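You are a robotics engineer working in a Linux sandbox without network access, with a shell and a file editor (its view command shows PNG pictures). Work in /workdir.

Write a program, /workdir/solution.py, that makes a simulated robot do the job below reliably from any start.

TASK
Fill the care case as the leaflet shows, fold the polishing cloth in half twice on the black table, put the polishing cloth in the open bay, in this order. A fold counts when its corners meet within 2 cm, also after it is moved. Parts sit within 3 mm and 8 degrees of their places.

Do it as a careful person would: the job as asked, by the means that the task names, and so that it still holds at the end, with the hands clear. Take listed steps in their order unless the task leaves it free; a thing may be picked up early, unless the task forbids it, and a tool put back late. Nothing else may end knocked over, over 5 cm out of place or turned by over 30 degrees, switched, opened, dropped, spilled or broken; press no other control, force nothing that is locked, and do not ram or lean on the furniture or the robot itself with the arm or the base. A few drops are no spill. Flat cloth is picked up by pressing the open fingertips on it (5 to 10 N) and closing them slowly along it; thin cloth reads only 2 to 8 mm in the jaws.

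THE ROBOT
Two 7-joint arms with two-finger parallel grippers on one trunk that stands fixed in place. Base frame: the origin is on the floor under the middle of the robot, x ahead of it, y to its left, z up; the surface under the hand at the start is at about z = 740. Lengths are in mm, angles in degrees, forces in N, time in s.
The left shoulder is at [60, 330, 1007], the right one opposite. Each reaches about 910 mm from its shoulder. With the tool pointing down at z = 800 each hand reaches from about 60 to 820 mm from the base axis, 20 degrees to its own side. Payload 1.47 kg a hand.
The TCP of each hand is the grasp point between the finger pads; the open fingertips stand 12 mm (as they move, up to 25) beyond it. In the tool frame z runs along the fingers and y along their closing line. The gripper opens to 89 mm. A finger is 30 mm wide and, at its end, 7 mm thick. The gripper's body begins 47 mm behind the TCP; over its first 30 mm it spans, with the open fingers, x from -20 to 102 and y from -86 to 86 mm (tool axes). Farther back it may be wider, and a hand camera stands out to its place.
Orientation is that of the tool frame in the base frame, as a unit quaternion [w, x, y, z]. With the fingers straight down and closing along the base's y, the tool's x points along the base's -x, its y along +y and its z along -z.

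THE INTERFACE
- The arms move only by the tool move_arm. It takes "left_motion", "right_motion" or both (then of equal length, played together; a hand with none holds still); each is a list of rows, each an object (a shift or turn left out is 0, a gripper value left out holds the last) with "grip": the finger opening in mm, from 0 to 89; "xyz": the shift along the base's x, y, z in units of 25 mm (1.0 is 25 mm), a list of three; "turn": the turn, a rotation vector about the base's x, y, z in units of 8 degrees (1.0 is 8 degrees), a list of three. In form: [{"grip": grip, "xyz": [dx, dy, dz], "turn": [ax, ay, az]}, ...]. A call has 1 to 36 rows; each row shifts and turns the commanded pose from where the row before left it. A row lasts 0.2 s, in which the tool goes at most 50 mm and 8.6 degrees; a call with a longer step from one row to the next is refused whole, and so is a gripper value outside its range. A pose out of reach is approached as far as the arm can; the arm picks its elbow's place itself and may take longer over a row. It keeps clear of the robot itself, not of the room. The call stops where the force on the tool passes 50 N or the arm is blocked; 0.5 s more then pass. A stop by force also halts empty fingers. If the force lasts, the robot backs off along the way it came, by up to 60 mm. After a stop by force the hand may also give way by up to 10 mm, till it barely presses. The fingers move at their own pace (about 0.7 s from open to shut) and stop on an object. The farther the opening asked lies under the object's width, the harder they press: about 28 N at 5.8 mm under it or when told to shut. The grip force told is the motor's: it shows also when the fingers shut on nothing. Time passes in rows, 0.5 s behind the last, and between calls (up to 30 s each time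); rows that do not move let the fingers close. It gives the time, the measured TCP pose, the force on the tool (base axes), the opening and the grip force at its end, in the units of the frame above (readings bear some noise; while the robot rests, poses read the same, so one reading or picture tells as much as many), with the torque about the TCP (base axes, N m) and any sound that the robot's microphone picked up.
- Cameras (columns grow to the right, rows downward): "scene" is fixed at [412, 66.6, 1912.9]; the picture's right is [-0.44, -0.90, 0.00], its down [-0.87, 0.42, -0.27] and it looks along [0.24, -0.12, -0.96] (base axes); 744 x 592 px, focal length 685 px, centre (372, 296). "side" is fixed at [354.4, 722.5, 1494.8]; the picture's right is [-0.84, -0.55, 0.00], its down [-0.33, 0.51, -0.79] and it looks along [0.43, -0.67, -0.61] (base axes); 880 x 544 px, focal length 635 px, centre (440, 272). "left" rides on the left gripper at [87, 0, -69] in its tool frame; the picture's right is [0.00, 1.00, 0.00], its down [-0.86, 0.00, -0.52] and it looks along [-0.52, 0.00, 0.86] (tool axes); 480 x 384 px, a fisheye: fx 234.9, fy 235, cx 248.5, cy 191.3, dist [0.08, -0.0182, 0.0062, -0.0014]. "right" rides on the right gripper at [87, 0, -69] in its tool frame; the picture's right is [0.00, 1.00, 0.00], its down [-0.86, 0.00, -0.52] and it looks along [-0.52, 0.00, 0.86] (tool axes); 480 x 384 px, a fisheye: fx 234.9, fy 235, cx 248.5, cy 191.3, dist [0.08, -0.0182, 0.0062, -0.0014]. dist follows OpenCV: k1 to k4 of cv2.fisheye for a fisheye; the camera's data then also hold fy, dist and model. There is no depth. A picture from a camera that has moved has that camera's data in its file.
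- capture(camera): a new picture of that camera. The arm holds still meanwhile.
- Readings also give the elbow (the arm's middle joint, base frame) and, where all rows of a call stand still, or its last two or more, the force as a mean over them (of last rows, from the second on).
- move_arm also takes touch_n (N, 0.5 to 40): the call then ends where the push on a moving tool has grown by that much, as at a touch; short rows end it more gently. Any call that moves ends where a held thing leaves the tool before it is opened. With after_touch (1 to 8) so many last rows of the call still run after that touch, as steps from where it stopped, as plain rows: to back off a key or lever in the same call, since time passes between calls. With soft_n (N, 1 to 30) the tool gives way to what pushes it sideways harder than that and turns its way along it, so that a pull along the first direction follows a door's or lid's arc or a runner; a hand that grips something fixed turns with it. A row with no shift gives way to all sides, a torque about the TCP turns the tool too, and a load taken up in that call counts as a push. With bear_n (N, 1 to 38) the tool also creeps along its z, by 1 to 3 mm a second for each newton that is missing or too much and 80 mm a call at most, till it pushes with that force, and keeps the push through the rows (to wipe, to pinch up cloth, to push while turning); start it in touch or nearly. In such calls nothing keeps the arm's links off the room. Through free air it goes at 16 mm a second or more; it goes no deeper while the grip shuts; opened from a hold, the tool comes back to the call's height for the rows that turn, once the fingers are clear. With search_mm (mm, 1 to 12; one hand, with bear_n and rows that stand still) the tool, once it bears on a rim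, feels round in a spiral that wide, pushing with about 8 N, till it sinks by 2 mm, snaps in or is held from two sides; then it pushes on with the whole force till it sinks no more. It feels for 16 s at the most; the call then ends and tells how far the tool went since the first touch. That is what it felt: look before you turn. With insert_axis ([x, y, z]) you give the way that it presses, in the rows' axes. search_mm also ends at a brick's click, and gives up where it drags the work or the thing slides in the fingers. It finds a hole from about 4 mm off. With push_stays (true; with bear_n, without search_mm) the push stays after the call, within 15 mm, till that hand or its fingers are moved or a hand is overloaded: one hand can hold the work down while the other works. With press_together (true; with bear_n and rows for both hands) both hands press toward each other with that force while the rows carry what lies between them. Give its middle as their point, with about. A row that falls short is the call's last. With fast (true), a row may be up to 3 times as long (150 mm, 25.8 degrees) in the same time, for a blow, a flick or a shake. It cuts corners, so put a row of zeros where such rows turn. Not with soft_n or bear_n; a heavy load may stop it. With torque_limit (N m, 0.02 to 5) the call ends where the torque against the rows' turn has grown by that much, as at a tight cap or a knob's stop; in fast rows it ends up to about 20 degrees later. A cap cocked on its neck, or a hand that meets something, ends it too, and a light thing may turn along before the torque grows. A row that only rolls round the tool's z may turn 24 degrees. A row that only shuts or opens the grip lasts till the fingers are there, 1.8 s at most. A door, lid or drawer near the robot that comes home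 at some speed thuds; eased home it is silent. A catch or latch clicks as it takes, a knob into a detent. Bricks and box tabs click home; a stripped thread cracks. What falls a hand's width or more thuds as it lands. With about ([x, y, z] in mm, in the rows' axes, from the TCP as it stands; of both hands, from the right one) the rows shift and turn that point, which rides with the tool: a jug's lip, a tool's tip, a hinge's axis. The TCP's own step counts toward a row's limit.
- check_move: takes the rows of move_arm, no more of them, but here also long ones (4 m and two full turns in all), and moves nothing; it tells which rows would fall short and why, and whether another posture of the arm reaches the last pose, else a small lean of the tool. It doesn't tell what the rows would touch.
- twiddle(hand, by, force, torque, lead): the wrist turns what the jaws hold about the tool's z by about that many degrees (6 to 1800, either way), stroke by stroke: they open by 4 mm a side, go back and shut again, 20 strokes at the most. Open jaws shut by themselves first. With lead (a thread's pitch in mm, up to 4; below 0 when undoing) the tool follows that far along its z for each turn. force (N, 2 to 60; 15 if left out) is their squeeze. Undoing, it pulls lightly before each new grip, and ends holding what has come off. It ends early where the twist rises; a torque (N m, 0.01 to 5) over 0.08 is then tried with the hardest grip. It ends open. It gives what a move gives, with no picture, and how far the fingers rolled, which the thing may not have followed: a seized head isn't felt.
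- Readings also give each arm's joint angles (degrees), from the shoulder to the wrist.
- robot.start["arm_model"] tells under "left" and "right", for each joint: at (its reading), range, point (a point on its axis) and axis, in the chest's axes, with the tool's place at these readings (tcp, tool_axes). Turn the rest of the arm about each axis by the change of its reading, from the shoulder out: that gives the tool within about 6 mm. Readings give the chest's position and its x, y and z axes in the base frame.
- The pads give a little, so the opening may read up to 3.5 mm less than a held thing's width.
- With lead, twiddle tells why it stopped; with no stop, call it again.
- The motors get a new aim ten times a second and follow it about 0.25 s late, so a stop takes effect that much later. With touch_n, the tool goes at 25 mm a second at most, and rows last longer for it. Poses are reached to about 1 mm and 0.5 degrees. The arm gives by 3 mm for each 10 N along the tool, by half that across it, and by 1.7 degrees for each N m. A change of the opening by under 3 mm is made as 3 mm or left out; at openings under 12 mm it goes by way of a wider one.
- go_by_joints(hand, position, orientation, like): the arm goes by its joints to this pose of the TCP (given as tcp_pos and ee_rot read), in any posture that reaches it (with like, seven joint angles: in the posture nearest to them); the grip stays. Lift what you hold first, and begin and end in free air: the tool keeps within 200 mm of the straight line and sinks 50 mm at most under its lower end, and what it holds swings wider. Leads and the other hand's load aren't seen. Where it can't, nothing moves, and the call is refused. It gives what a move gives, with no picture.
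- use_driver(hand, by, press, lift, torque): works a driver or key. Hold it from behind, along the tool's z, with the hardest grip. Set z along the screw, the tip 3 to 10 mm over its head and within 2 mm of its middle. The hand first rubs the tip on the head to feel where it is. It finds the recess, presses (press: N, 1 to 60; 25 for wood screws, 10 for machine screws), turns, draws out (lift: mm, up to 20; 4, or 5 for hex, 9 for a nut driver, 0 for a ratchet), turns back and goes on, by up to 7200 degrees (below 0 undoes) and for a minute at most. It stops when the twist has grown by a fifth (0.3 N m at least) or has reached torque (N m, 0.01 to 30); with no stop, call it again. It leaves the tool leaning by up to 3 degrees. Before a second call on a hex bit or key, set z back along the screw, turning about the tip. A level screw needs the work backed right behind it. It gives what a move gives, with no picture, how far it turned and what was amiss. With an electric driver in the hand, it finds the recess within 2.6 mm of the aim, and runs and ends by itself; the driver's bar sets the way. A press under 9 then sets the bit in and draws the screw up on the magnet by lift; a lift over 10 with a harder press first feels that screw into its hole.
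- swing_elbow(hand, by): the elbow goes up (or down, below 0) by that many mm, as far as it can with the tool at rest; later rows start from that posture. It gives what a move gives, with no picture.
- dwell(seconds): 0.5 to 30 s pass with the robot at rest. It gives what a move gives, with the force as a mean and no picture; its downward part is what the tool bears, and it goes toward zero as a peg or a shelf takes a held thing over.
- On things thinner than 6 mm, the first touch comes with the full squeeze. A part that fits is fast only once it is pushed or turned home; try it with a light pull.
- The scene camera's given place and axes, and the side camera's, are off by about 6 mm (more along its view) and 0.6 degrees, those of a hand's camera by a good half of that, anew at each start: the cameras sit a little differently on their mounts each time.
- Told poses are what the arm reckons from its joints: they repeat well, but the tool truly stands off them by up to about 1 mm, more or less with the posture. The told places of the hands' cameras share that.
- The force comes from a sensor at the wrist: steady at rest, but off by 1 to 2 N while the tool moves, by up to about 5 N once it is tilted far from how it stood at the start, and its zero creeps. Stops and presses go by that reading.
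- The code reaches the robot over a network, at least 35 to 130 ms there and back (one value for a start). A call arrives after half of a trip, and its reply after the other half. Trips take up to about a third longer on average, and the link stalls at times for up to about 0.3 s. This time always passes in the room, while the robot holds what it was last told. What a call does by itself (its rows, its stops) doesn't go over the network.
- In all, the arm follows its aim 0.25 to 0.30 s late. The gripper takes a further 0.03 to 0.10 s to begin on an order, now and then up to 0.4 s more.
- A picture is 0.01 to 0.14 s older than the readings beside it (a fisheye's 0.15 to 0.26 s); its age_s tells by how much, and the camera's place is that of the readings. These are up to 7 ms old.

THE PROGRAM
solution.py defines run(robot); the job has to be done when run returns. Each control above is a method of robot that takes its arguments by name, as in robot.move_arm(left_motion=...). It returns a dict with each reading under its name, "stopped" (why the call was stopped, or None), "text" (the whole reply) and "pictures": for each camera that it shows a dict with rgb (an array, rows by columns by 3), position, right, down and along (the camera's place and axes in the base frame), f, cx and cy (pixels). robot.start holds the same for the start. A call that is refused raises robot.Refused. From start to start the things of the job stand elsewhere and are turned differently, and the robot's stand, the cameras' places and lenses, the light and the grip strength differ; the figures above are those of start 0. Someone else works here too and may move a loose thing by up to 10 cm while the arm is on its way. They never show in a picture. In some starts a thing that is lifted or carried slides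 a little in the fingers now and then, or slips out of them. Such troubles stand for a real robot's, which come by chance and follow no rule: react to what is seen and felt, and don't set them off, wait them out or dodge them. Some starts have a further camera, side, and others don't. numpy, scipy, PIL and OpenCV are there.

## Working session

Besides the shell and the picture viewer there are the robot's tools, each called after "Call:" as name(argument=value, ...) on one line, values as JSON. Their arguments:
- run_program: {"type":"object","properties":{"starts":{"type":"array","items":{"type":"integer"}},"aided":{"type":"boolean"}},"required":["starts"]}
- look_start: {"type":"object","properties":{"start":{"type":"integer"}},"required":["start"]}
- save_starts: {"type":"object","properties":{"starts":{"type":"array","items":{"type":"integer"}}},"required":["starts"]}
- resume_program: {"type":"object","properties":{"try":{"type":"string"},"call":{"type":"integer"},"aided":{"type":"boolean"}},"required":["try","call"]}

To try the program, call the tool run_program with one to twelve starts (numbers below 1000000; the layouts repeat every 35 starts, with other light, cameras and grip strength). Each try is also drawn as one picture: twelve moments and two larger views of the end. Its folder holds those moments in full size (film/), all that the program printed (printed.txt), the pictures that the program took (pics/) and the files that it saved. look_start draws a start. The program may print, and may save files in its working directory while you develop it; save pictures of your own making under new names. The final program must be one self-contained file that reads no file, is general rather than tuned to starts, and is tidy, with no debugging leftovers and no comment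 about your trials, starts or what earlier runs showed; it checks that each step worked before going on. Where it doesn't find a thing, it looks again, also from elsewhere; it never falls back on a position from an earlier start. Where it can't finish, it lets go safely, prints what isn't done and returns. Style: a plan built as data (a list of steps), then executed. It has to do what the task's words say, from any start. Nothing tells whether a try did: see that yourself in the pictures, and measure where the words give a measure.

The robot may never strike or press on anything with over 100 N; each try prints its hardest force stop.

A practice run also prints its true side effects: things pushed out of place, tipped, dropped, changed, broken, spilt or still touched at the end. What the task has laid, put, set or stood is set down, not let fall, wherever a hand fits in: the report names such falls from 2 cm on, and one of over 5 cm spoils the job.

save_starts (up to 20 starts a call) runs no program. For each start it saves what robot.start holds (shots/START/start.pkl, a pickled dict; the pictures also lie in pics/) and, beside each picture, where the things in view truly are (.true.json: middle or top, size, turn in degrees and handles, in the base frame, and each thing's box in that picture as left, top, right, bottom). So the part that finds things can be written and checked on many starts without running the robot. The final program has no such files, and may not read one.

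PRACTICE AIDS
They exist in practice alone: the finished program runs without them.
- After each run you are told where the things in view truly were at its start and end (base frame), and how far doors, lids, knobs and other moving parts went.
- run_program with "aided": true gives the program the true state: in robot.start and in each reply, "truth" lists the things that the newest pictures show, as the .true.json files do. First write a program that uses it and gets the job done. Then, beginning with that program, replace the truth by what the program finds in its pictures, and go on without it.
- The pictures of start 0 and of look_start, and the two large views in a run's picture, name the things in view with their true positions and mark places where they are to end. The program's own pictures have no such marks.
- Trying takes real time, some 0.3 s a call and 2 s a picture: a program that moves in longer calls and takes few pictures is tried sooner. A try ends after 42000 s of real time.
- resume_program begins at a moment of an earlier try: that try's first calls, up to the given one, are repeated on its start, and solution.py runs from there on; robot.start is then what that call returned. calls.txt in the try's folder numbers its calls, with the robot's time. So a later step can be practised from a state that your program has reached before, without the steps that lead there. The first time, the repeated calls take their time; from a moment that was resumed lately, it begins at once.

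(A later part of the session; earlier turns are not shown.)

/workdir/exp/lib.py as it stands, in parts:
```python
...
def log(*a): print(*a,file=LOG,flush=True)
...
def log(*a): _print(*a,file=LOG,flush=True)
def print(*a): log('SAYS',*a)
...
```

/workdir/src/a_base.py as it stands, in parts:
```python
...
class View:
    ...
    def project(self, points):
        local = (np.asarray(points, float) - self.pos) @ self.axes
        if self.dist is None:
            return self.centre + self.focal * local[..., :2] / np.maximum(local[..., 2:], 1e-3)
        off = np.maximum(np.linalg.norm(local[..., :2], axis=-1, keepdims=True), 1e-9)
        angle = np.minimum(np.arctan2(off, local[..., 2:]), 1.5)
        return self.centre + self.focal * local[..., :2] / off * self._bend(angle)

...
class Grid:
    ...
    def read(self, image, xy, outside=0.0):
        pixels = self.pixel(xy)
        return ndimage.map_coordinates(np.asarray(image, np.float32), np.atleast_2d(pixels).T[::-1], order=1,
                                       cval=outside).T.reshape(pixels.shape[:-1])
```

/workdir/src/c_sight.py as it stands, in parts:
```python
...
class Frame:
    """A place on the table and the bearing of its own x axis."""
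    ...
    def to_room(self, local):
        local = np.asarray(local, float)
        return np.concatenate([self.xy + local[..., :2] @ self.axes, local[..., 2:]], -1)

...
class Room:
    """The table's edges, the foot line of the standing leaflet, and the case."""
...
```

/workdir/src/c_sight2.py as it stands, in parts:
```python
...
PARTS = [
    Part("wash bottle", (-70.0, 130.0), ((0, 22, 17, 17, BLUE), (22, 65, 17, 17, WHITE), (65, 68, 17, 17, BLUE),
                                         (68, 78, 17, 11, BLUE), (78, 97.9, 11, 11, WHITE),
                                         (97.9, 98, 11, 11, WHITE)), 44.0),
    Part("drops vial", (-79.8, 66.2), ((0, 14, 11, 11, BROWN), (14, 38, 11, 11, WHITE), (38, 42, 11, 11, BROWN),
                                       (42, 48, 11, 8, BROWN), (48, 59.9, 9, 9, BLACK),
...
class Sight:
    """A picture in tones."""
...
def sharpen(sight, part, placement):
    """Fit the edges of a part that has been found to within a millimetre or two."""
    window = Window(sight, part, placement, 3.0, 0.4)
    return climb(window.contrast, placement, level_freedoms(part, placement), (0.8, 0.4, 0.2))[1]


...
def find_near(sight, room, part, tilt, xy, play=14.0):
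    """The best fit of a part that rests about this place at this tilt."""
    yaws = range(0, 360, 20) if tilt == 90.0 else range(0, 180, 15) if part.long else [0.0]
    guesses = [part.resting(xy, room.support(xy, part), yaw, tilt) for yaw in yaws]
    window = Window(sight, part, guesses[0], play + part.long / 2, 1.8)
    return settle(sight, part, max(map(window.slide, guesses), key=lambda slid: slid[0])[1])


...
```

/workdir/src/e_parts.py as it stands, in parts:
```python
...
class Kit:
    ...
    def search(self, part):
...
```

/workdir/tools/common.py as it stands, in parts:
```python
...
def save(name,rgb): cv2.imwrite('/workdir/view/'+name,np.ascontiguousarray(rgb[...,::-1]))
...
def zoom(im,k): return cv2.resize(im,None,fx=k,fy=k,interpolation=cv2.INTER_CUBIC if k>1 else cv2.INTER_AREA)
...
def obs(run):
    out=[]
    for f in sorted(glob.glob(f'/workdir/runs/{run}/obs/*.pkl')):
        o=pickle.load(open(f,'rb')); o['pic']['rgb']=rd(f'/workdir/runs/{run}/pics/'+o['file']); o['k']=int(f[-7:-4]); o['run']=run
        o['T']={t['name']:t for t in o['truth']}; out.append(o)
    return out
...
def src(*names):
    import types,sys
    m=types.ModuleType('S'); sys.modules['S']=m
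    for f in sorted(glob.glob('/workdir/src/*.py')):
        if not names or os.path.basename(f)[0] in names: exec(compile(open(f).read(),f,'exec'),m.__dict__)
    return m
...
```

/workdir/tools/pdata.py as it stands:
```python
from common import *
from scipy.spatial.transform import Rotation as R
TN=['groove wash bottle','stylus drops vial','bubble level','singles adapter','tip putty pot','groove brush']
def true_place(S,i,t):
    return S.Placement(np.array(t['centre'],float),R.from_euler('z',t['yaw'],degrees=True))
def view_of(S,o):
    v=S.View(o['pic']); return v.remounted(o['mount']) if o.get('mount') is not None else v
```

```bash
cd /workdir; for s in 41 44 47; do echo == $s; grep -E '^[A-Z]{3}|Error' runs/019_start$s/log.txt | grep -v "^RECASE\|^STOCK" | cut -c1-140 | head -90; done
```

```text
== 41
CASE [0.7, -0.1] 0.5 [-2.08, 1.72, 5.02, 0.29, 0.08, 0.09] [799, 16, 1]
MEASURE right wash bottle True err[0.6, 0.8, 0.0] tilt0/0
PLAN wash bottle right -16 False True 58.0 0.0
LOWER -0.1
SINK -0.1
INSERTED wash bottle True [-1.3, -0.5, 0.0] 0 t74
MEASURE right drops vial True err[0.6, -0.5, 0.0] tilt0/0
PLAN drops vial right -16 False True 46.0 6.0
DROP drops vial bay
SAYS seat the drops vial: dropped
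SEARCH drops vial err[0.8, -1.7, 0.0] tilt0/0
EXAMINE 733 0.23 [539, -352, 778] 0
MEASURE right drops vial False ? [539, -353, 778] 0 None
SAYS seat the drops vial: the drops vial is nowhere to be seen
SEARCH drops vial err[1.5, -1.1, 0.0] tilt0/0
EXAMINE 718 0.22 [539, -352, 778] 0
MEASURE right drops vial False ? [539, -353, 778] 0 None
SAYS seat the drops vial: the drops vial is nowhere to be seen
SEARCH drops vial err[1.2, -2.1, 0.0] tilt0/0
EXAMINE 741 0.23 [539, -352, 778] 0
MEASURE right drops vial False ? [539, -353, 778] 0 None
SAYS seat the drops vial: the drops vial is nowhere to be seen
SEARCH drops vial err[1.8, -1.6, 0.0] tilt0/0
EXAMINE 681 0.22 [540, -352, 778] 0
MEASURE right drops vial False ? [539, -353, 778] 0 None
SAYS seat the drops vial: the drops vial is nowhere to be seen
SEARCH drops vial err[2.2, -2.3, 0.0] tilt0/0
EXAMINE 719 0.24 [539, -352, 778] 0
MEASURE right drops vial False ? [539, -353, 778] 0 None
SAYS seat the drops vial: the drops vial is nowhere to be seen
SEARCH drops vial err[-0.9, 1.6, 0.0] tilt180/0
EXAMINE 721 0.15 [539, -352, 778] 0
MEASURE right drops vial False ? [539, -353, 778] 0 None
SAYS seat the drops vial: the drops vial is nowhere to be seen
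SEARCH drops vial err[0.7, -1.7, 0.0] tilt0/0
EXAMINE 739 0.21 [539, -351, 778] 0
MEASURE right drops vial False ? [539, -353, 778] 0 None
SAYS seat the drops vial: the drops vial is nowhere to be seen
SEARCH drops vial err[1.8, -1.8, 0.0] tilt0/0
EXAMINE 742 0.23 [539, -352, 778] 0
MEASURE right drops vial False ? [539, -353, 778] 0 None
SAYS seat the drops vial: the drops vial is nowhere to be seen
SEARCH drops vial err[-0.7, 1.3, 0.0] tilt180/0
EXAMINE 651 0.18 [538, -352, 778] 0
MEASURE right drops vial False ? [539, -353, 778] 0 None
SAYS seat the drops vial: the drops vial is nowhere to be seen
SEARCH drops vial err[1.6, -1.3, 0.0] tilt0/0
EXAMINE 673 0.24 [539, -351, 778] 0
MEASURE right drops vial False ? [539, -353, 778] 0 None
SAYS seat the drops vial: the drops vial is nowhere to be seen
SEARCH drops vial err[1.6, -1.6, 0.0] tilt0/0
EXAMINE 677 0.22 [539, -352, 778] 0
MEASURE right drops vial False ? [539, -353, 778] 0 None
SAYS seat the drops vial: the drops vial is nowhere to be seen
SAYS Not done: seat the drops vial; seat the bubble level; seat the singles adapter; seat the putty pot; seat the groove brush
== 44
CASE [-0.5, 0.0] -0.0 [-0.59, 1.41, 3.95, -0.21, -0.17, 0.08] [906, 81, -2]
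MEASURE right wash bottle True err[-1.3, 0.3, 0.0] tilt0/0
PLAN wash bottle right -16 False True 58.0 0.0
DROP wash bottle cloth
SAYS seat the wash bottle: dropped
SEARCH wash bottle err[0.2, 6.3, -3.0] tilt90/99
SAYS seat the wash bottle: no hand can take the wash bottle where it is
SEARCH wash bottle err[1.0, 5.0, -3.0] tilt90/99
SAYS seat the wash bottle: no hand can take the wash bottle where it is
SEARCH wash bottle err[-1.5, 4.5, -3.0] tilt90/99
SAYS seat the wash bottle: no hand can take the wash bottle where it is
SEARCH wash bottle err[-2.1, 4.7, -3.0] tilt90/99
SAYS seat the wash bottle: no hand can take the wash bottle where it is
SEARCH wash bottle err[0.5, 5.7, -3.0] tilt90/99
SAYS seat the wash bottle: no hand can take the wash bottle where it is
SEARCH wash bottle err[-0.9, 6.4, -3.0] tilt90/99
SAYS seat the wash bottle: no hand can take the wash bottle where it is
SEARCH wash bottle err[-1.0, 6.0, -3.0] tilt90/99
SAYS seat the wash bottle: no hand can take the wash bottle where it is
SEARCH wash bottle err[0.1, 5.1, -3.0] tilt90/99
SAYS seat the wash bottle: no hand can take the wash bottle where it is
SEARCH wash bottle err[-0.3, 5.1, -3.0] tilt90/99
SAYS seat the wash bottle: no hand can take the wash bottle where it is
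SEARCH wash bottle err[-0.5, 6.1, -3.0] tilt90/99
SAYS seat the wash bottle: no hand can take the wash bottle where it is
SEARCH wash bottle err[-0.9, 5.2, -3.0] tilt90/99
SAYS seat the wash bottle: no hand can take the wash bottle where it is
SAYS Not done: seat the wash bottle; seat the drops vial; seat the bubble level; seat the singles adapter; seat the putty pot; seat the groo
== 47
CASE [1.6, -0.1] 0.1 [1.97, 2.57, 5.22, -0.06, -0.34, -0.01] [809, 8, -14]
MEASURE right wash bottle True err[0.4, -0.3, 0.0] tilt0/0
PLAN wash bottle right -24 False True 58.0 0.0
LOWER 1.2
SINK 1.2
INSERTED wash bottle True [-2.4, 0.1, 0.0] 0 t72
MEASURE right drops vial True err[1.4, -0.1, 0.0] tilt0/0
PLAN drops vial right -8 False True 46.0 9.0
SAYS seat the drops vial: an arm fell short of its aim
LOWER -0.1
MEASURE right drops vial True err[0.7, -1.0, 0.0] tilt0/0
PLAN drops vial right 0 False True 46.0 9.0
LOWER 9.7
SINK 9.7
PRESSED True
INSERTED drops vial True [-1.8, -0.7, 0.0] 0 t170
MEASURE left bubble level True err[-0.5, 1.4, 0.0] tilt0/0
PLAN bubble level left 0 False False 66.0 0.0
LOWER -0.1
MEASURE right bubble level True err[0.8, 0.6, 0.0] tilt0/0
PLAN bubble level right -16 False True 66.0 6.0
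LOWER 20.6
SINK 5.4
PRESSED True
INSERTED bubble level True [-1.8, -0.3, 0.0] 0 t258
MEASURE right singles adapter True err[1.5, -0.6, 0.0] tilt0/0
PLAN singles adapter right -8 False True 46.0 0.0
DROP singles adapter bay
SAYS seat the singles adapter: dropped
SEARCH singles adapter err[0.2, -0.5, 0.0] tilt180/0
EXAMINE 2439 0.74 [636, -350, 767] 0
MEASURE right singles adapter True err[0.2, 0.7, 0.0] tilt0/0
PLAN singles adapter right 0 False True 46.0 0.0
SAYS seat the singles adapter: stopped in row 5 (right hand): the held thing left the tool; the commanded pose is now the measured one
SEARCH singles adapter err[2.8, -0.5, 0.0] tilt90/0
EXAMINE 2612 0.76 [624, -379, 767] 0
MEASURE right singles adapter True err[0.0, 0.2, 0.0] tilt0/0
PLAN singles adapter right 0 False True 46.0 0.0
LOWER 15.7
SINK -0.3
INSERTED singles adapter True [-0.4, 0.5, 0.0] 0 t373
MEASURE right putty pot True err[0.5, 0.2, 0.0] tilt0/0
PLAN putty pot right 0 False True 52.0 6.0
LOWER 5.3
SINK 5.3
PRESSED True
INSERTED putty pot True [-1.6, 0.6, 0.0] 0 t423
MEASURE left groove brush True err[-1.1, 0.9, 0.0] tilt0/0 yaw0.5
PLAN groove brush left 0 False False 50.0 0.0
LOWER -0.7
MEASURE right groove brush True err[-1.5, -0.1, 0.0] tilt0/0 yaw2.6
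PLAN groove brush right 0 False True 50.0 9.0
DROP groove brush cloth
SAYS seat the groove brush: dropped
SEARCH groove brush err[2.8, 2.8, -14.0] tilt90/85 yaw0.2
EXAMINE 5949 0.83 [565, -63, 753] 90
MEASURE right groove brush True err[0.6, 0.2, -14.0] tilt90/85 yaw2.0
PLAN groove brush right 36 True True 89.0 6.0
SAYS seat the groove brush: the fingers closed without the groove brush
SEARCH groove brush err[2.8, 2.1, -13.0] tilt90/88 yaw-1.0
EXAMINE 7269 0.94 [567, -61, 763] 91
MEASURE right groove brush True err[0.8, 0.2, -3.5] tilt91/88 yaw-0.3
PLAN groove brush right 24 True True 89.0 0.0
LOWER 19.6
SINK 7.8
PRESSED False
INSERTED groove brush False [-2.3, 2.0, 7.0] 0 t569
EXAMINE 5144 0.88 [623, -512, 777] 93
MEASURE right groove brush True err[-0.5, -4.4, 2.8] tilt93/0 yaw0.3
PLAN groove brush right -60 True False 86.0 0.0
SAYS seat the groove brush: stopped in row 6 (right hand): the held thing left the tool; the commanded pose is now the measured one
SEARCH groove brush err[0.4, 8.5, 1.0] tilt90/35 yaw0.5
EXAMINE 5518 0.88 [623, -491, 779] 90
MEASURE right groove brush True err[0.4, 10.4, 1.0] tilt90/35 yaw1.4
PLAN groove brush right -60 True False 86.0 0.0
LOWER -4.7
EXAMINE 5711 0.82 [439, -377, 759] 0
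MEASURE right groove brush True err[0.5, -6.5, 6.0] tilt0/90 yaw0.8
PLAN groove brush right 0 False True 50.0 9.0
SAYS seat the groove brush: the fingers closed without the groove brush
SEARCH groove brush err[-0.9, -10.3, 0.0] tilt90/90 yaw-2.0
EXAMINE 7187 0.9 [440, -372, 753] 90
MEASURE right groove brush True err[0.6, -0.2, 0.0] tilt90/90 yaw-0.2
PLAN groove brush right 24 True True 86.0 0.0
LOWER 13.2
SINK 10.7
PRESSED True
INSERTED groove brush True [0.5, 3.4, 8.0] 54 t739
SAYS All done.
```

```bash
cd /workdir; for s in 2 10 11 14 15 18 19 29 40; do echo == $s; grep -E '^(SAYS|ERROR|EXAM|SEARCH|DROP|PRESSED False)' runs/019_start$s/log.txt | cut -c1-120; grep -E '^(LOWER|SINK)' runs/019_start$s/log.txt | awk '{printf "%s%s ", substr($1,1,1),$2}'; echo; grep -E '^INSERTED' runs/019_start$s/log.txt | sed 's/INSERTED [a-z]* //; s/, /,/g' | tr '\n' ';'; echo; done
```

```text
== 2
SAYS seat the singles adapter: the fingers closed without the singles adapter
SEARCH singles adapter err[4.3, 4.6, 0.0] tilt0/0
EXAMINE 3358 0.86 [487, 136, 759] 0
SAYS All done.
L18.8 S1.9 L18.3 S5.8 L0.6 L5.7 S5.7 L0.0 L0.5 S0.5 L9.3 S9.3 L-0.2 L9.0 S9.0 
bottle True [-0.8,0.1,0.0] 0 t78;vial True [0.6,-0.1,0.0] 0 t129;level True [1.3,-0.7,0.0] 0 t215;adapter True [1.0,0.6,0.0] 0 t318;pot True [1.0,-1.3,0.0] 0 t369;brush True [0.5,-0.4,0.0] 0 t438;
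== 10
PRESSED False
EXAMINE 5274 0.77 [652, -203, 767] 0
SAYS All done.
L-0.1 L0.1 S0.1 L0.0 L16.8 S9.4 L0.0 L5.9 S5.9 L19.7 S1.9 L-0.2 L5.7 S5.7 L-0.5 L9.2 S9.2 L13.5 S-0.2 
bottle True [1.2,-0.4,0.0] 0 t102;vial True [0.1,0.6,0.0] 0 t182;level True [0.8,-1.5,0.0] 0 t275;adapter True [0.2,0.4,0.0] 0 t326;pot True [0.7,-0.4,0.0] 0 t401;brush False [1.4,-0.8,3.0] 5 t465;brush True [-0.2,0.5,0.0] 0 t508;
== 11
SAYS All done.
L0.3 S0.3 L8.3 S8.3 L-0.4 L5.5 S5.5 L19.3 S6.7 L5.5 S5.5 L14.3 S11.2 
bottle True [1.2,1.0,0.0] 0 t74;vial True [0.1,-0.4,0.0] 0 t122;level True [-0.9,-0.9,0.0] 0 t207;adapter True [2.1,-1.1,0.0] 0 t304;pot True [0.2,-2.2,0.0] 0 t356;brush True [-0.1,-0.3,0.0] 0 t412;
== 14
SAYS All done.
L2.2 S2.2 L5.8 S5.8 L5.2 S5.2 L-0.1 S-0.1 L0.5 L5.6 S5.6 L11.2 S11.1 
bottle True [1.2,0.8,0.0] 0 t83;vial True [-0.6,-0.8,0.0] 0 t132;level True [1.2,0.4,0.0] 0 t186;adapter True [1.1,-0.1,0.0] 0 t218;pot True [0.7,-0.3,0.0] 0 t306;brush True [0.5,0.6,0.0] 0 t344;
== 15
SAYS seat the putty pot: stopped in row 19 (right hand): the held thing left the tool; the commanded pose is now the mea
SEARCH putty pot err[1.8, 1.0, 0.0] tilt0/0
EXAMINE 1857 0.48 [754, -297, 768] 0
SAYS All done.
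L-0.4 L-0.3 S-0.3 L8.3 S8.3 L-0.3 L9.2 S9.2 L22.0 S3.8 L-0.2 L9.3 S9.3 L-0.8 L8.3 S8.0 
bottle True [-1.3,-0.1,0.0] 0 t98;vial True [-0.9,-0.9,0.0] 0 t136;level True [-1.1,1.2,0.0] 0 t200;adapter True [1.2,-0.7,0.0] 0 t268;pot True [-0.2,-0.5,0.0] 0 t397;brush True [-0.4,-0.0,0.0] 0 t460;
== 18
SAYS seat the bubble level: the fingers closed without the bubble level
SEARCH bubble level err[1.3, -0.4, 0.0] tilt0/0
EXAMINE 4256 0.82 [388, 260, 756] 0
SAYS All done.
L-0.6 L-0.2 S-0.2 L18.1 S6.0 L-0.2 L5.0 S5.0 L0.2 S0.2 L-0.5 L5.1 S5.1 L-0.3 L10.2 S10.2 
bottle True [-0.3,-0.2,0.0] 0 t103;vial True [-0.8,0.0,0.0] 0 t162;level True [-0.1,0.7,0.0] 0 t299;adapter True [-0.4,0.7,0.0] 0 t331;pot True [-0.7,0.6,0.0] 0 t417;brush True [0.4,0.6,0.0] 0 t487;
== 19
SAYS All done.
L-0.2 S-0.2 L16.2 S6.0 L-0.5 L6.0 S6.0 L18.2 S1.5 L0.0 L5.5 S5.5 L9.3 S9.3 
bottle True [-0.6,-0.4,0.0] 0 t70;vial True [-1.5,-1.0,0.0] 0 t120;level True [-1.6,1.0,0.0] 0 t212;adapter True [-0.5,0.5,0.0] 0 t254;pot True [0.7,0.6,0.0] 0 t341;brush True [0.7,-0.1,0.0] 0 t380;
== 29
SAYS All done.
L-0.3 L0.4 S0.4 L-0.2 L16.9 S8.9 L6.0 S6.0 L0.3 L17.3 S0.5 L17.0 S5.5 L-0.5 S-0.5 
bottle True [1.6,2.0,0.0] 0 t101;vial True [0.9,-0.2,0.0] 0 t186;level True [0.7,0.5,0.0] 0 t236;adapter True [2.9,-1.3,0.0] 0 t305;pot True [0.3,-0.9,0.0] 0 t360;brush True [0.2,-0.5,0.0] 0 t390;
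== 40
SAYS seat the wash bottle: an arm fell short of its aim
DROP bubble level bay
SAYS seat the bubble level: dropped
SEARCH bubble level err[-0.8, 0.2, 0.0] tilt0/0
EXAMINE 2991 0.59 [577, -233, 764] 0
DROP putty pot cloth
SAYS seat the putty pot: dropped
SEARCH putty pot err[-0.4, -4.7, -1.0] tilt90/91
EXAMINE 2380 0.72 [385, 29, 754] 90
PRESSED False
EXAMINE 4071 0.67 [528, -364, 767] 0
SAYS seat the groove brush: the fingers closed without the groove brush
SEARCH groove brush err[-5.1, 3.0, 9.0] tilt0/15 yaw1.6
EXAMINE 4124 0.68 [527, -361, 767] 0
SAYS seat the groove brush: the fingers closed without the groove brush
SEARCH groove brush err[-3.2, 1.9, 9.0] tilt0/15 yaw-0.2
EXAMINE 4087 0.67 [527, -362, 767] 0
SAYS seat the groove brush: the fingers closed without the groove brush
SEARCH groove brush err[-2.7, 1.3, 9.0] tilt0/15 yaw-0.2
EXAMINE 4008 0.66 [526, -361, 767] 0
SAYS seat the groove brush: the fingers closed without the groove brush
SEARCH groove brush err[-3.9, 3.4, 9.0] tilt0/14 yaw-0.2
EXAMINE 4139 0.67 [525, -361, 767] 0
SAYS seat the groove brush: the fingers closed without the groove brush
SEARCH groove brush err[-4.1, 5.2, 9.0] tilt0/14 yaw0.0
EXAMINE 4143 0.67 [522, -359, 767] 0
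SAYS seat the groove brush: the fingers closed without the groove brush
SEARCH groove brush err[-3.1, 2.9, 15.0] tilt0/5 yaw-1.0
EXAMINE 5831 0.79 [525, -359, 767] 0
PRESSED False
EXAMINE 4826 0.67 [521, -363, 767] 0
SAYS seat the groove brush: the fingers closed without the groove brush
SEARCH groove brush err[-1.0, 1.1, 9.0] tilt0/14 yaw-0.2
EXAMINE 3898 0.67 [523, -359, 767] 0
SAYS seat the groove brush: the fingers closed without the groove brush
SEARCH groove brush err[-4.8, 3.3, 9.0] tilt0/14 yaw0.8
EXAMINE 4030 0.66 [523, -354, 785] 0
SAYS seat the groove brush: the fingers closed without the groove brush
SEARCH groove brush err[-2.7, -4.1, -6.0] tilt90/0 yaw0.3
SAYS seat the groove brush: no hand can take the groove brush where it is
SAYS Not done: seat the groove brush
L0.8 L20.6 S4.0 L0.5 L16.3 S9.7 L5.7 S5.7 L0.7 L0.0 S0.0 L2.1 L16.9 S5.9 L18.1 S15.6 L11.5 S10.7 
bottle True [1.0,1.2,0.0] 0 t117;vial True [0.0,0.3,0.0] 0 t202;level True [-0.4,0.9,0.0] 0 t306;adapter True [0.3,-0.1,0.0] 0 t374;pot True [0.0,-0.3,0.0] 0 t528;brush False [-6.9,-0.2,10.0] 15 t614;brush False [-1.9,0.4,9.0] 14 t802;
```

```bash
cd /workdir; L=runs/019_start40/log.txt; n=$(grep -n "INSERTED putty" $L | cut -d: -f1); sed -n "$n,+125p" $L | sed 's/ J\[[^]]*\]//; s/stopped in row [0-9]* (right hand)://' | cut -c1-135 | grep -v "pic \| fly \|park\|look_from"
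```

```text
INSERTED putty pot True [0.0, -0.3, 0.0] 0 t528
MEASURE right groove brush True err[-13.8, 0.6, 0.0] tilt0/0 yaw0.0
PLAN groove brush right 0 False True 50.0 9.0
  [538.1 r1671] trim r [382.9,131.2,814.4] y-3 l0 F[0.0,0.1,0.1] g49.6  
  [539.1 r1673] trim r [381.9,131.9,815.5] y-3 l0 F[-0.2,0.1,-0.1] g49.6  
  [540.7 r1677] take r [381.8,131.5,790.4] y-3 l0 F[-0.1,0.3,0.1] g49.6  
  [542.4 r1682] take r [381.7,131.4,790.6] y-3 l0 F[0.0,0.3,0.1] g26.0  
  [544.1 r1690] carry r [381.1,132.2,850.9] y-3 l0 F[-0.3,0.2,-0.7] g26.0  
  [548.3 r1703] carry r [524.4,-360.0,878.8] y-44 l1 F[0.0,0.2,-0.7] g26.0  
RECASE True [-0.7, -0.5] -0.1
  [549.7 r1709] lower r [524.6,-359.8,832.4] y-44 l0 F[-0.2,0.2,-0.5] g26.0  
  [550.7 r1712] trim r [524.6,-360.0,833.7] y-43 l0 F[0.0,0.1,-0.4] g26.0  
  [551.7 r1715] trim r [525.7,-360.1,832.5] y-43 l0 F[-0.1,0.1,-0.5] g26.0  
  [553.2 r1721] lower r [525.5,-360.3,817.0] y-43 l0 F[-0.1,0.6,-0.4] g26.0  the force on the tool changed by as much as was asked; the
LOWER 18.1
  [554.3 r1724] sink r [524.4,-358.8,819.9] y-43 l0 F[0.1,0.2,-0.7] g26.0  
  [555.4 r1728] sink r [524.6,-358.7,816.2] y-43 l0 F[-0.3,0.2,0.2] g26.0  the force on the tool changed by as much as was asked; the c
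  [556.6 r1732] sink r [526.9,-361.2,819.1] y-43 l0 F[0.1,0.2,-0.6] g26.0  
  [557.7 r1735] sink r [527.5,-361.0,815.7] y-43 l0 F[-0.1,0.2,-0.3] g26.0  the force on the tool changed by as much as was asked; the 
  [558.9 r1739] sink r [526.1,-357.6,819.8] y-43 l0 F[-0.3,-0.2,-0.7] g26.0  
  [560.1 r1743] sink r [526.0,-358.0,815.2] y-43 l0 F[-0.3,0.4,-0.4] g26.0  the force on the tool changed by as much as was asked; the 
  [561.3 r1747] sink r [523.6,-360.9,819.3] y-43 l0 F[0.0,0.2,-0.6] g26.0  
  [562.5 r1751] sink r [523.9,-360.9,814.6] y-43 l0 F[-0.1,0.0,-0.4] g26.0  the force on the tool changed by as much as was asked; the 
  [563.7 r1755] sink r [528.0,-359.4,820.2] y-43 l0 F[-0.2,0.1,-0.6] g26.0  
  [565.0 r1760] sink r [527.7,-359.9,814.3] y-43 l0 F[-0.3,0.0,-0.1] g26.0  the force on the tool changed by as much as was asked; the 
  [566.2 r1764] sink r [525.1,-361.8,819.3] y-43 l0 F[-0.1,0.2,-0.6] g26.0  
  [567.4 r1769] sink r [525.0,-361.8,813.8] y-43 l0 F[0.1,0.0,-0.6] g26.0  the force on the tool changed by as much as was asked; the c
  [568.6 r1773] sink r [523.9,-356.1,819.1] y-43 l0 F[-0.1,0.0,-0.6] g26.0  
  [570.0 r1777] sink r [524.8,-356.6,812.7] y-43 l0 F[-0.2,0.0,-0.2] g26.0  the force on the tool changed by as much as was asked; the 
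  [571.1 r1781] sink r [521.9,-359.4,820.2] y-43 l0 F[-0.1,0.1,-0.6] g26.0  
  [572.4 r1785] sink r [522.1,-359.6,816.5] y-43 l0 F[-0.2,0.1,-0.6] g26.0  the force on the tool changed by as much as was asked; the 
  [573.5 r1789] sink r [529.3,-360.7,820.2] y-43 l0 F[-0.3,0.0,-0.6] g26.0  
  [574.9 r1794] sink r [530.0,-361.1,814.1] y-43 l0 F[-0.3,-0.1,-0.7] g26.0  the force on the tool changed by as much as was asked; the
  [576.1 r1798] sink r [526.4,-364.2,819.6] y-43 l0 F[-0.1,0.0,-0.6] g26.0  
  [577.2 r1802] sink r [526.9,-364.0,815.9] y-43 l0 F[-0.1,0.0,-0.5] g26.0  the force on the tool changed by as much as was asked; the 
  [578.4 r1805] sink r [522.7,-356.9,820.2] y-43 l0 F[0.0,0.1,-0.5] g26.0  
  [579.8 r1810] sink r [523.1,-357.0,813.3] y-43 l0 F[-0.1,-0.1,-0.5] g26.0  the force on the tool changed by as much as was asked; the
  [581.2 r1815] sink r [528.9,-362.9,819.7] y-43 l0 F[-0.1,0.1,-0.7] g26.0  
  [582.5 r1820] sink r [529.0,-363.0,812.9] y-43 l0 F[-0.5,-0.2,0.3] g26.0  the force on the tool changed by as much as was asked; the 
  [583.9 r1825] sink r [528.6,-357.6,819.6] y-43 l0 F[-0.2,-0.1,-0.7] g26.0  
  [585.0 r1830] sink r [528.7,-357.4,816.3] y-43 l0 F[-0.3,-0.2,-0.4] g26.0  the force on the tool changed by as much as was asked; the
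  [586.2 r1834] sink r [523.6,-363.0,819.4] y-43 l0 F[-0.3,0.0,-0.8] g26.0  
  [587.4 r1838] sink r [522.5,-362.9,815.8] y-43 l0 F[-0.4,-0.3,0.3] g26.0  the force on the tool changed by as much as was asked; the 
  [588.6 r1842] sink r [526.6,-355.6,819.9] y-43 l0 F[-0.3,-0.2,-0.8] g26.0  
  [589.8 r1846] sink r [526.9,-355.6,815.6] y-43 l0 F[-0.4,-0.1,-0.6] g26.0  the force on the tool changed by as much as was asked; the
  [591.0 r1850] sink r [521.5,-361.2,820.1] y-43 l0 F[-0.1,0.2,-0.5] g26.0  
  [592.2 r1853] sink r [521.7,-361.1,815.2] y-43 l0 F[-0.3,-0.3,0.4] g26.0  the force on the tool changed by as much as was asked; the 
  [593.6 r1858] sink r [529.7,-358.0,819.4] y-43 l0 F[-0.4,-0.1,-0.8] g26.0  
  [594.8 r1863] sink r [529.6,-358.6,815.1] y-43 l0 F[-0.3,0.1,-0.5] g26.0  the force on the tool changed by as much as was asked; the 
  [596.2 r1868] sink r [524.6,-363.9,819.9] y-43 l0 F[-0.2,0.0,-0.7] g26.0  
  [597.5 r1873] sink r [525.2,-363.8,814.6] y-43 l0 F[-0.3,-0.2,-0.5] g26.0  the force on the tool changed by as much as was asked; the
  [598.9 r1878] sink r [522.4,-354.5,819.6] y-43 l0 F[-0.1,0.0,-0.8] g26.0  
  [600.0 r1884] sink r [522.4,-354.5,814.0] y-43 l0 F[-0.6,0.1,0.3] g26.0  the force on the tool changed by as much as was asked; the c
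  [601.2 r1888] sink r [520.5,-357.9,819.5] y-43 l0 F[-0.2,-0.1,-0.7] g26.0  
  [602.5 r1894] sink r [520.5,-358.0,814.5] y-43 l0 F[-0.2,-0.1,0.3] g26.0  the force on the tool changed by as much as was asked; the 
SINK 15.6
  [603.5 r1898] release r [520.5,-357.0,814.5] y-43 l0 F[-0.2,0.0,-0.2] g31.3  
  [604.5 r1900] release r [520.5,-357.5,840.4] y-43 l0 F[-0.2,0.0,-0.5] g31.3  
RECASE True [-0.6, -0.7] -0.1
  [611.7 r1921] pressed_home r [526.2,-360.1,836.2] y-43 l0 F[-0.1,-0.2,-0.3] g0.0  
  [613.1 r1926] pressed_home r [525.8,-359.9,828.2] y-43 l0 F[0.0,-0.1,-0.2] g0.0  the force on the tool changed by as much as was aske
  [613.9 r1928] pressed_home r [525.6,-359.8,840.1] y-43 l0 F[0.1,0.0,-0.6] g0.0  
PRESSED False
INSERTED groove brush False [-6.9, -0.2, 10.0] 15 t614
  [619.0 r1942] rise r [526.2,-360.1,904.7] y-43 l0 F[0.2,-0.2,-0.3] g88.7  
EXAMINE 4071 0.67 [528, -364, 767] 0
MEASURE right groove brush True err[-3.4, 0.3, -10.0] tilt0/15 yaw-3.8
PLAN groove brush right 0 True True 89.0 0.0
  [628.6 r1966] trim r [527.2,-363.7,811.9] y43 l0 F[0.1,0.1,-0.3] g88.7  
  [630.2 r1970] take r [527.5,-364.2,789.6] y43 l0 F[0.3,0.0,-0.2] g88.7  
  [631.2 r1974] take r [527.5,-364.2,790.1] y43 l0 F[-0.1,0.0,1.4] g85.7  
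SAYS seat the groove brush: the fingers closed without the groove brush
  [632.2 r1977] let_go r [527.3,-364.1,789.0] y43 l0 F[0.4,-0.1,-0.3] g88.7  
  [633.6 r1980] rise r [527.1,-363.9,889.9] y43 l0 F[0.0,0.0,-0.4] g88.7  
  [634.8 r1982] rise r [527.6,-364.0,904.3] y43 l0 F[0.2,-0.1,-0.6] g88.7  
SEARCH groove brush err[-5.1, 3.0, 9.0] tilt0/15 yaw1.6
  [643.7 r2004] rise r [526.0,-359.9,904.5] y-42 l0 F[0.4,-0.2,-0.7] g88.7  
EXAMINE 4124 0.68 [527, -361, 767] 0
MEASURE right groove brush True err[-3.7, 2.0, -9.0] tilt0/15 yaw-2.0
PLAN groove brush right 0 True True 89.0 0.0
  [654.2 r2029] take r [527.3,-360.9,789.1] y45 l0 F[0.3,-0.2,-0.1] g88.7  
  [655.4 r2033] take r [527.3,-360.9,789.6] y45 l0 F[0.2,0.0,0.2] g84.8  
SAYS seat the groove brush: the fingers closed without the groove brush
  [656.4 r2037] let_go r [527.2,-360.9,789.5] y45 l0 F[0.2,-0.2,-0.1] g88.7  
  [657.8 r2040] rise r [527.7,-361.3,889.7] y45 l0 F[0.2,-0.6,-0.3] g88.7  
  [659.0 r2042] rise r [527.1,-361.1,904.3] y45 l0 F[-0.1,-0.2,-0.6] g88.7  
SEARCH groove brush err[-3.2, 1.9, 9.0] tilt0/15 yaw-0.2
  [668.3 r2067] rise r [525.8,-360.8,903.9] y-44 l0 F[-0.1,-0.2,-0.5] g88.7  
EXAMINE 4087 0.67 [527, -362, 767] 0
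MEASURE right groove brush True err[-2.4, 0.2, -9.0] tilt0/15 yaw-2.0
PLAN groove brush right 0 True True 89.0 0.0
  [677.0 r2084] trim r [526.3,-361.8,812.2] y45 l0 F[0.1,-0.1,-0.2] g88.7  
  [678.6 r2087] take r [526.8,-361.9,789.7] y45 l0 F[0.0,-0.3,0.0] g88.7  
  [679.6 r2090] take r [526.7,-361.9,790.1] y45 l0 F[-0.1,-0.4,1.0] g84.8  
SAYS seat the groove brush: the fingers closed without the groove brush
```

```bash
cd /workdir; grep -h -B4 -A1 "SAYS.*fell short" runs/019_start4[07]/log.txt | cut -c1-260; grep -h -B8 "SAYS.*closed without" runs/019_start{2,18}/log.txt | cut -c1-170
```

```text
  [54.0 r161] carry r [632.9,166.3,833.1] y45 l16 F[0.1,-0.6,-0.8] g32.8 J[44,57,-5,58,7,49,-8]  
  [58.8 r179] carry r [527.2,-458.6,867.9] y32 l16 F[0.6,-0.2,-0.7] g32.8 J[2,6,-22,132,25,36,-70]  
  [65.8 r210] carry r [632.0,163.2,900.1] y41 l10 F[0.1,-0.3,-0.7] g32.8 J[35,71,33,22,-32,80,6]  
  [66.6 r214] carry r [632.1,163.1,900.5] y41 l10 F[0.2,-0.5,-0.7] g32.8 J[34,71,33,22,-32,80,6] right hand out of reach, approached as far as the arm can: row 1 (row 1: the arm is stretched; short by 10.0 mm and 4.0 degrees) 
SAYS seat the wash bottle: an arm fell short of its aim
  [68.4 r220] put_aside r [577.7,76.7,948.0] y32 l16 F[0.4,-0.3,-0.7] g32.8 J[8,32,39,89,-28,52,23]  
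--
  [99.4 r312] carry r [563.7,199.4,815.1] y45 l8 F[0.0,0.2,0.4] g22.1 J[50,58,-8,56,8,58,-2]  
  [104.8 r332] carry r [698.1,-518.4,850.0] y53 l8 F[0.2,0.1,-0.1] g22.1 J[-9,44,-14,74,20,62,-82]  
  [111.1 r355] carry r [563.1,199.8,899.3] y47 l10 F[0.3,0.3,-0.3] g22.1 J[49,52,-5,54,5,64,-2]  
  [112.7 r362] carry r [562.8,199.1,835.3] y46 l24 F[0.0,0.4,-0.6] g22.1 J[38,76,7,21,18,83,-9] right hand out of reach, approached as far as the arm can: row 4 (row 4: the arm is stretched; short by 5.0 mm and 2.0 degrees) 
SAYS seat the drops vial: an arm fell short of its aim
  [115.2 r372] put_aside r [516.5,156.9,950.5] y53 l8 F[0.2,0.3,-0.7] g22.1 J[44,35,5,74,-2,64,-5]  
  [254.2 r791] look_from r [515.7,80.2,834.0] y42 l0 F[-0.1,0.3,-0.1] g88.8 J[20,39,28,90,-21,57,12]  
  pic 20 right measure
MEASURE right singles adapter True err[-1.3, -1.3, 0.0] tilt0/0
PLAN singles adapter right 0 False True 46.0 0.0
  [258.1 r804] fly r [513.0,79.4,814.4] y45 l0 F[-0.1,0.2,0.0] g45.9 J[20,40,28,91,-22,54,10]  
  [259.1 r806] trim r [513.9,78.4,815.3] y45 l0 F[-0.1,0.1,-0.1] g45.9 J[20,40,28,91,-22,54,10]  
  [260.7 r810] take r [514.2,78.4,793.5] y45 l0 F[-0.1,0.1,0.2] g45.9 J[20,42,27,91,-23,52,11]  
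  [261.7 r813] take r [514.2,78.4,793.5] y45 l0 F[-0.3,0.3,0.2] g15.8 J[20,42,27,91,-23,52,11]  
SAYS seat the singles adapter: the fingers closed without the singles adapter
--
  pic 17 right measure
MEASURE right bubble level True err[0.4, 0.4, 0.0] tilt0/0
PLAN bubble level right -16 False True 66.0 6.0
  [217.1 r647] fly r [424.6,175.5,805.8] y60 l16 F[-0.1,0.2,0.1] g65.9 J[39,33,16,107,-14,26,2]  
  [218.2 r650] trim r [425.7,174.2,803.9] y60 l16 F[-0.1,0.0,0.0] g65.9 J[39,33,15,107,-14,25,3]  
  [219.3 r652] trim r [424.6,175.2,805.1] y60 l16 F[-0.1,0.2,0.0] g65.9 J[39,33,16,107,-14,26,2]  
  [221.0 r656] take r [424.6,174.9,781.6] y60 l16 F[-0.2,0.2,0.2] g65.9 J[40,36,15,107,-14,24,3]  
  [222.1 r658] take r [424.6,174.8,781.6] y60 l16 F[-0.2,0.2,0.2] g35.9 J[40,36,15,107,-14,24,3]  
SAYS seat the bubble level: the fingers closed without the bubble level
```

```bash
cd /workdir; cat > tools/t_m.py <<'EOF'
from pdata import *
import sys,re
S=src()
def room_of(o):
    T=o['T']; tb=T['black table']['top']; room=S.Room(tb[0]-355,tb[1]-645,tb[1]+645); c=T['care case']; room.case=S.Frame(np.array(c['centre'][:2]),c['yaw'])
    return room
def drawn(v,part,pl,im,col):
    h=cv2.convexHull((v.project(pl.to_room(part.skin))*2).astype(np.int32)); cv2.polylines(im,[h],True,col,1)
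if __name__=='__main__':
    L=open('/workdir/runs/019_start40/log.txt').read()
    k=int(re.findall(r'pic (\d+) right measure\nMEASURE right groove brush',L)[0])
    o=[o for o in obs('019_start40') if o['k']==k][0]; v=view_of(S,o); s=S.Sight(v); p=S.PARTS[5]; tp=true_place(S,5,o['T'][TN[5]])
    f=S.find_near(s,room_of(o),p,0.,tp.pos[:2],20.); sh=S.sharpen(s,p,f.placement); print(f.score,f.likeness,f.placement.pos-tp.pos,sh.pos-tp.pos)
    im=zoom(v.rgb,2); drawn(v,p,tp,im,(255,255,0)); drawn(v,p,sh,im,(255,0,255)); save('a.png',im)
EOF
python3 tools/t_m.py; grep -h "^MEASURE" runs/019_start*/log.txt | grep "tilt0/0" | python3 -c "
import sys,re,collections,numpy as np
d=collections.defaultdict(list)
for l in sys.stdin:
    m=re.search(r'(left|right) \w+ (\w+) True err\[(.*?)\]',l)
    if m: d[m[2]].append(np.hypot(*eval(m[3])[:2]))
for k,v in d.items(): print(k,np.round(sorted(v),1))"
```

```text
5522.944755859376 0.825560097811274 [-8.96550886  0.79623373  0.        ] [-13.36550886   0.59623373   0.        ]
bottle [0.5 0.5 0.7 0.8 0.9 0.9 1.  1.1 1.3 1.4 1.5 1.5 1.6 3.  3.1 4.6 5.5]
vial [0.3 0.5 0.7 0.8 1.2 1.3 1.4 1.4 1.6 1.9 2.  2.3 3.5 3.5 3.5]
level [0.3 0.4 0.4 0.6 0.7 0.8 1.  1.1 1.5 1.5 1.5 1.7 1.7 2.  2.6 2.6 3.7 4.1
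 5.8]
adapter [0.2 0.4 0.4 0.7 0.9 1.2 1.4 1.4 1.4 1.5 1.6 1.7 1.8 2.4 3.1 3.3]
pot [0.4 0.5 0.9 0.9 1.1 1.1 1.2 1.2 1.3 1.4 1.6 1.6 1.7 2.3 4.3 5.6 5.7]
brush [ 0.7  1.   1.3  1.3  1.3  1.4  1.5  1.5  1.8  2.1  2.7  3.1  3.3  4.5
 13.8]
```

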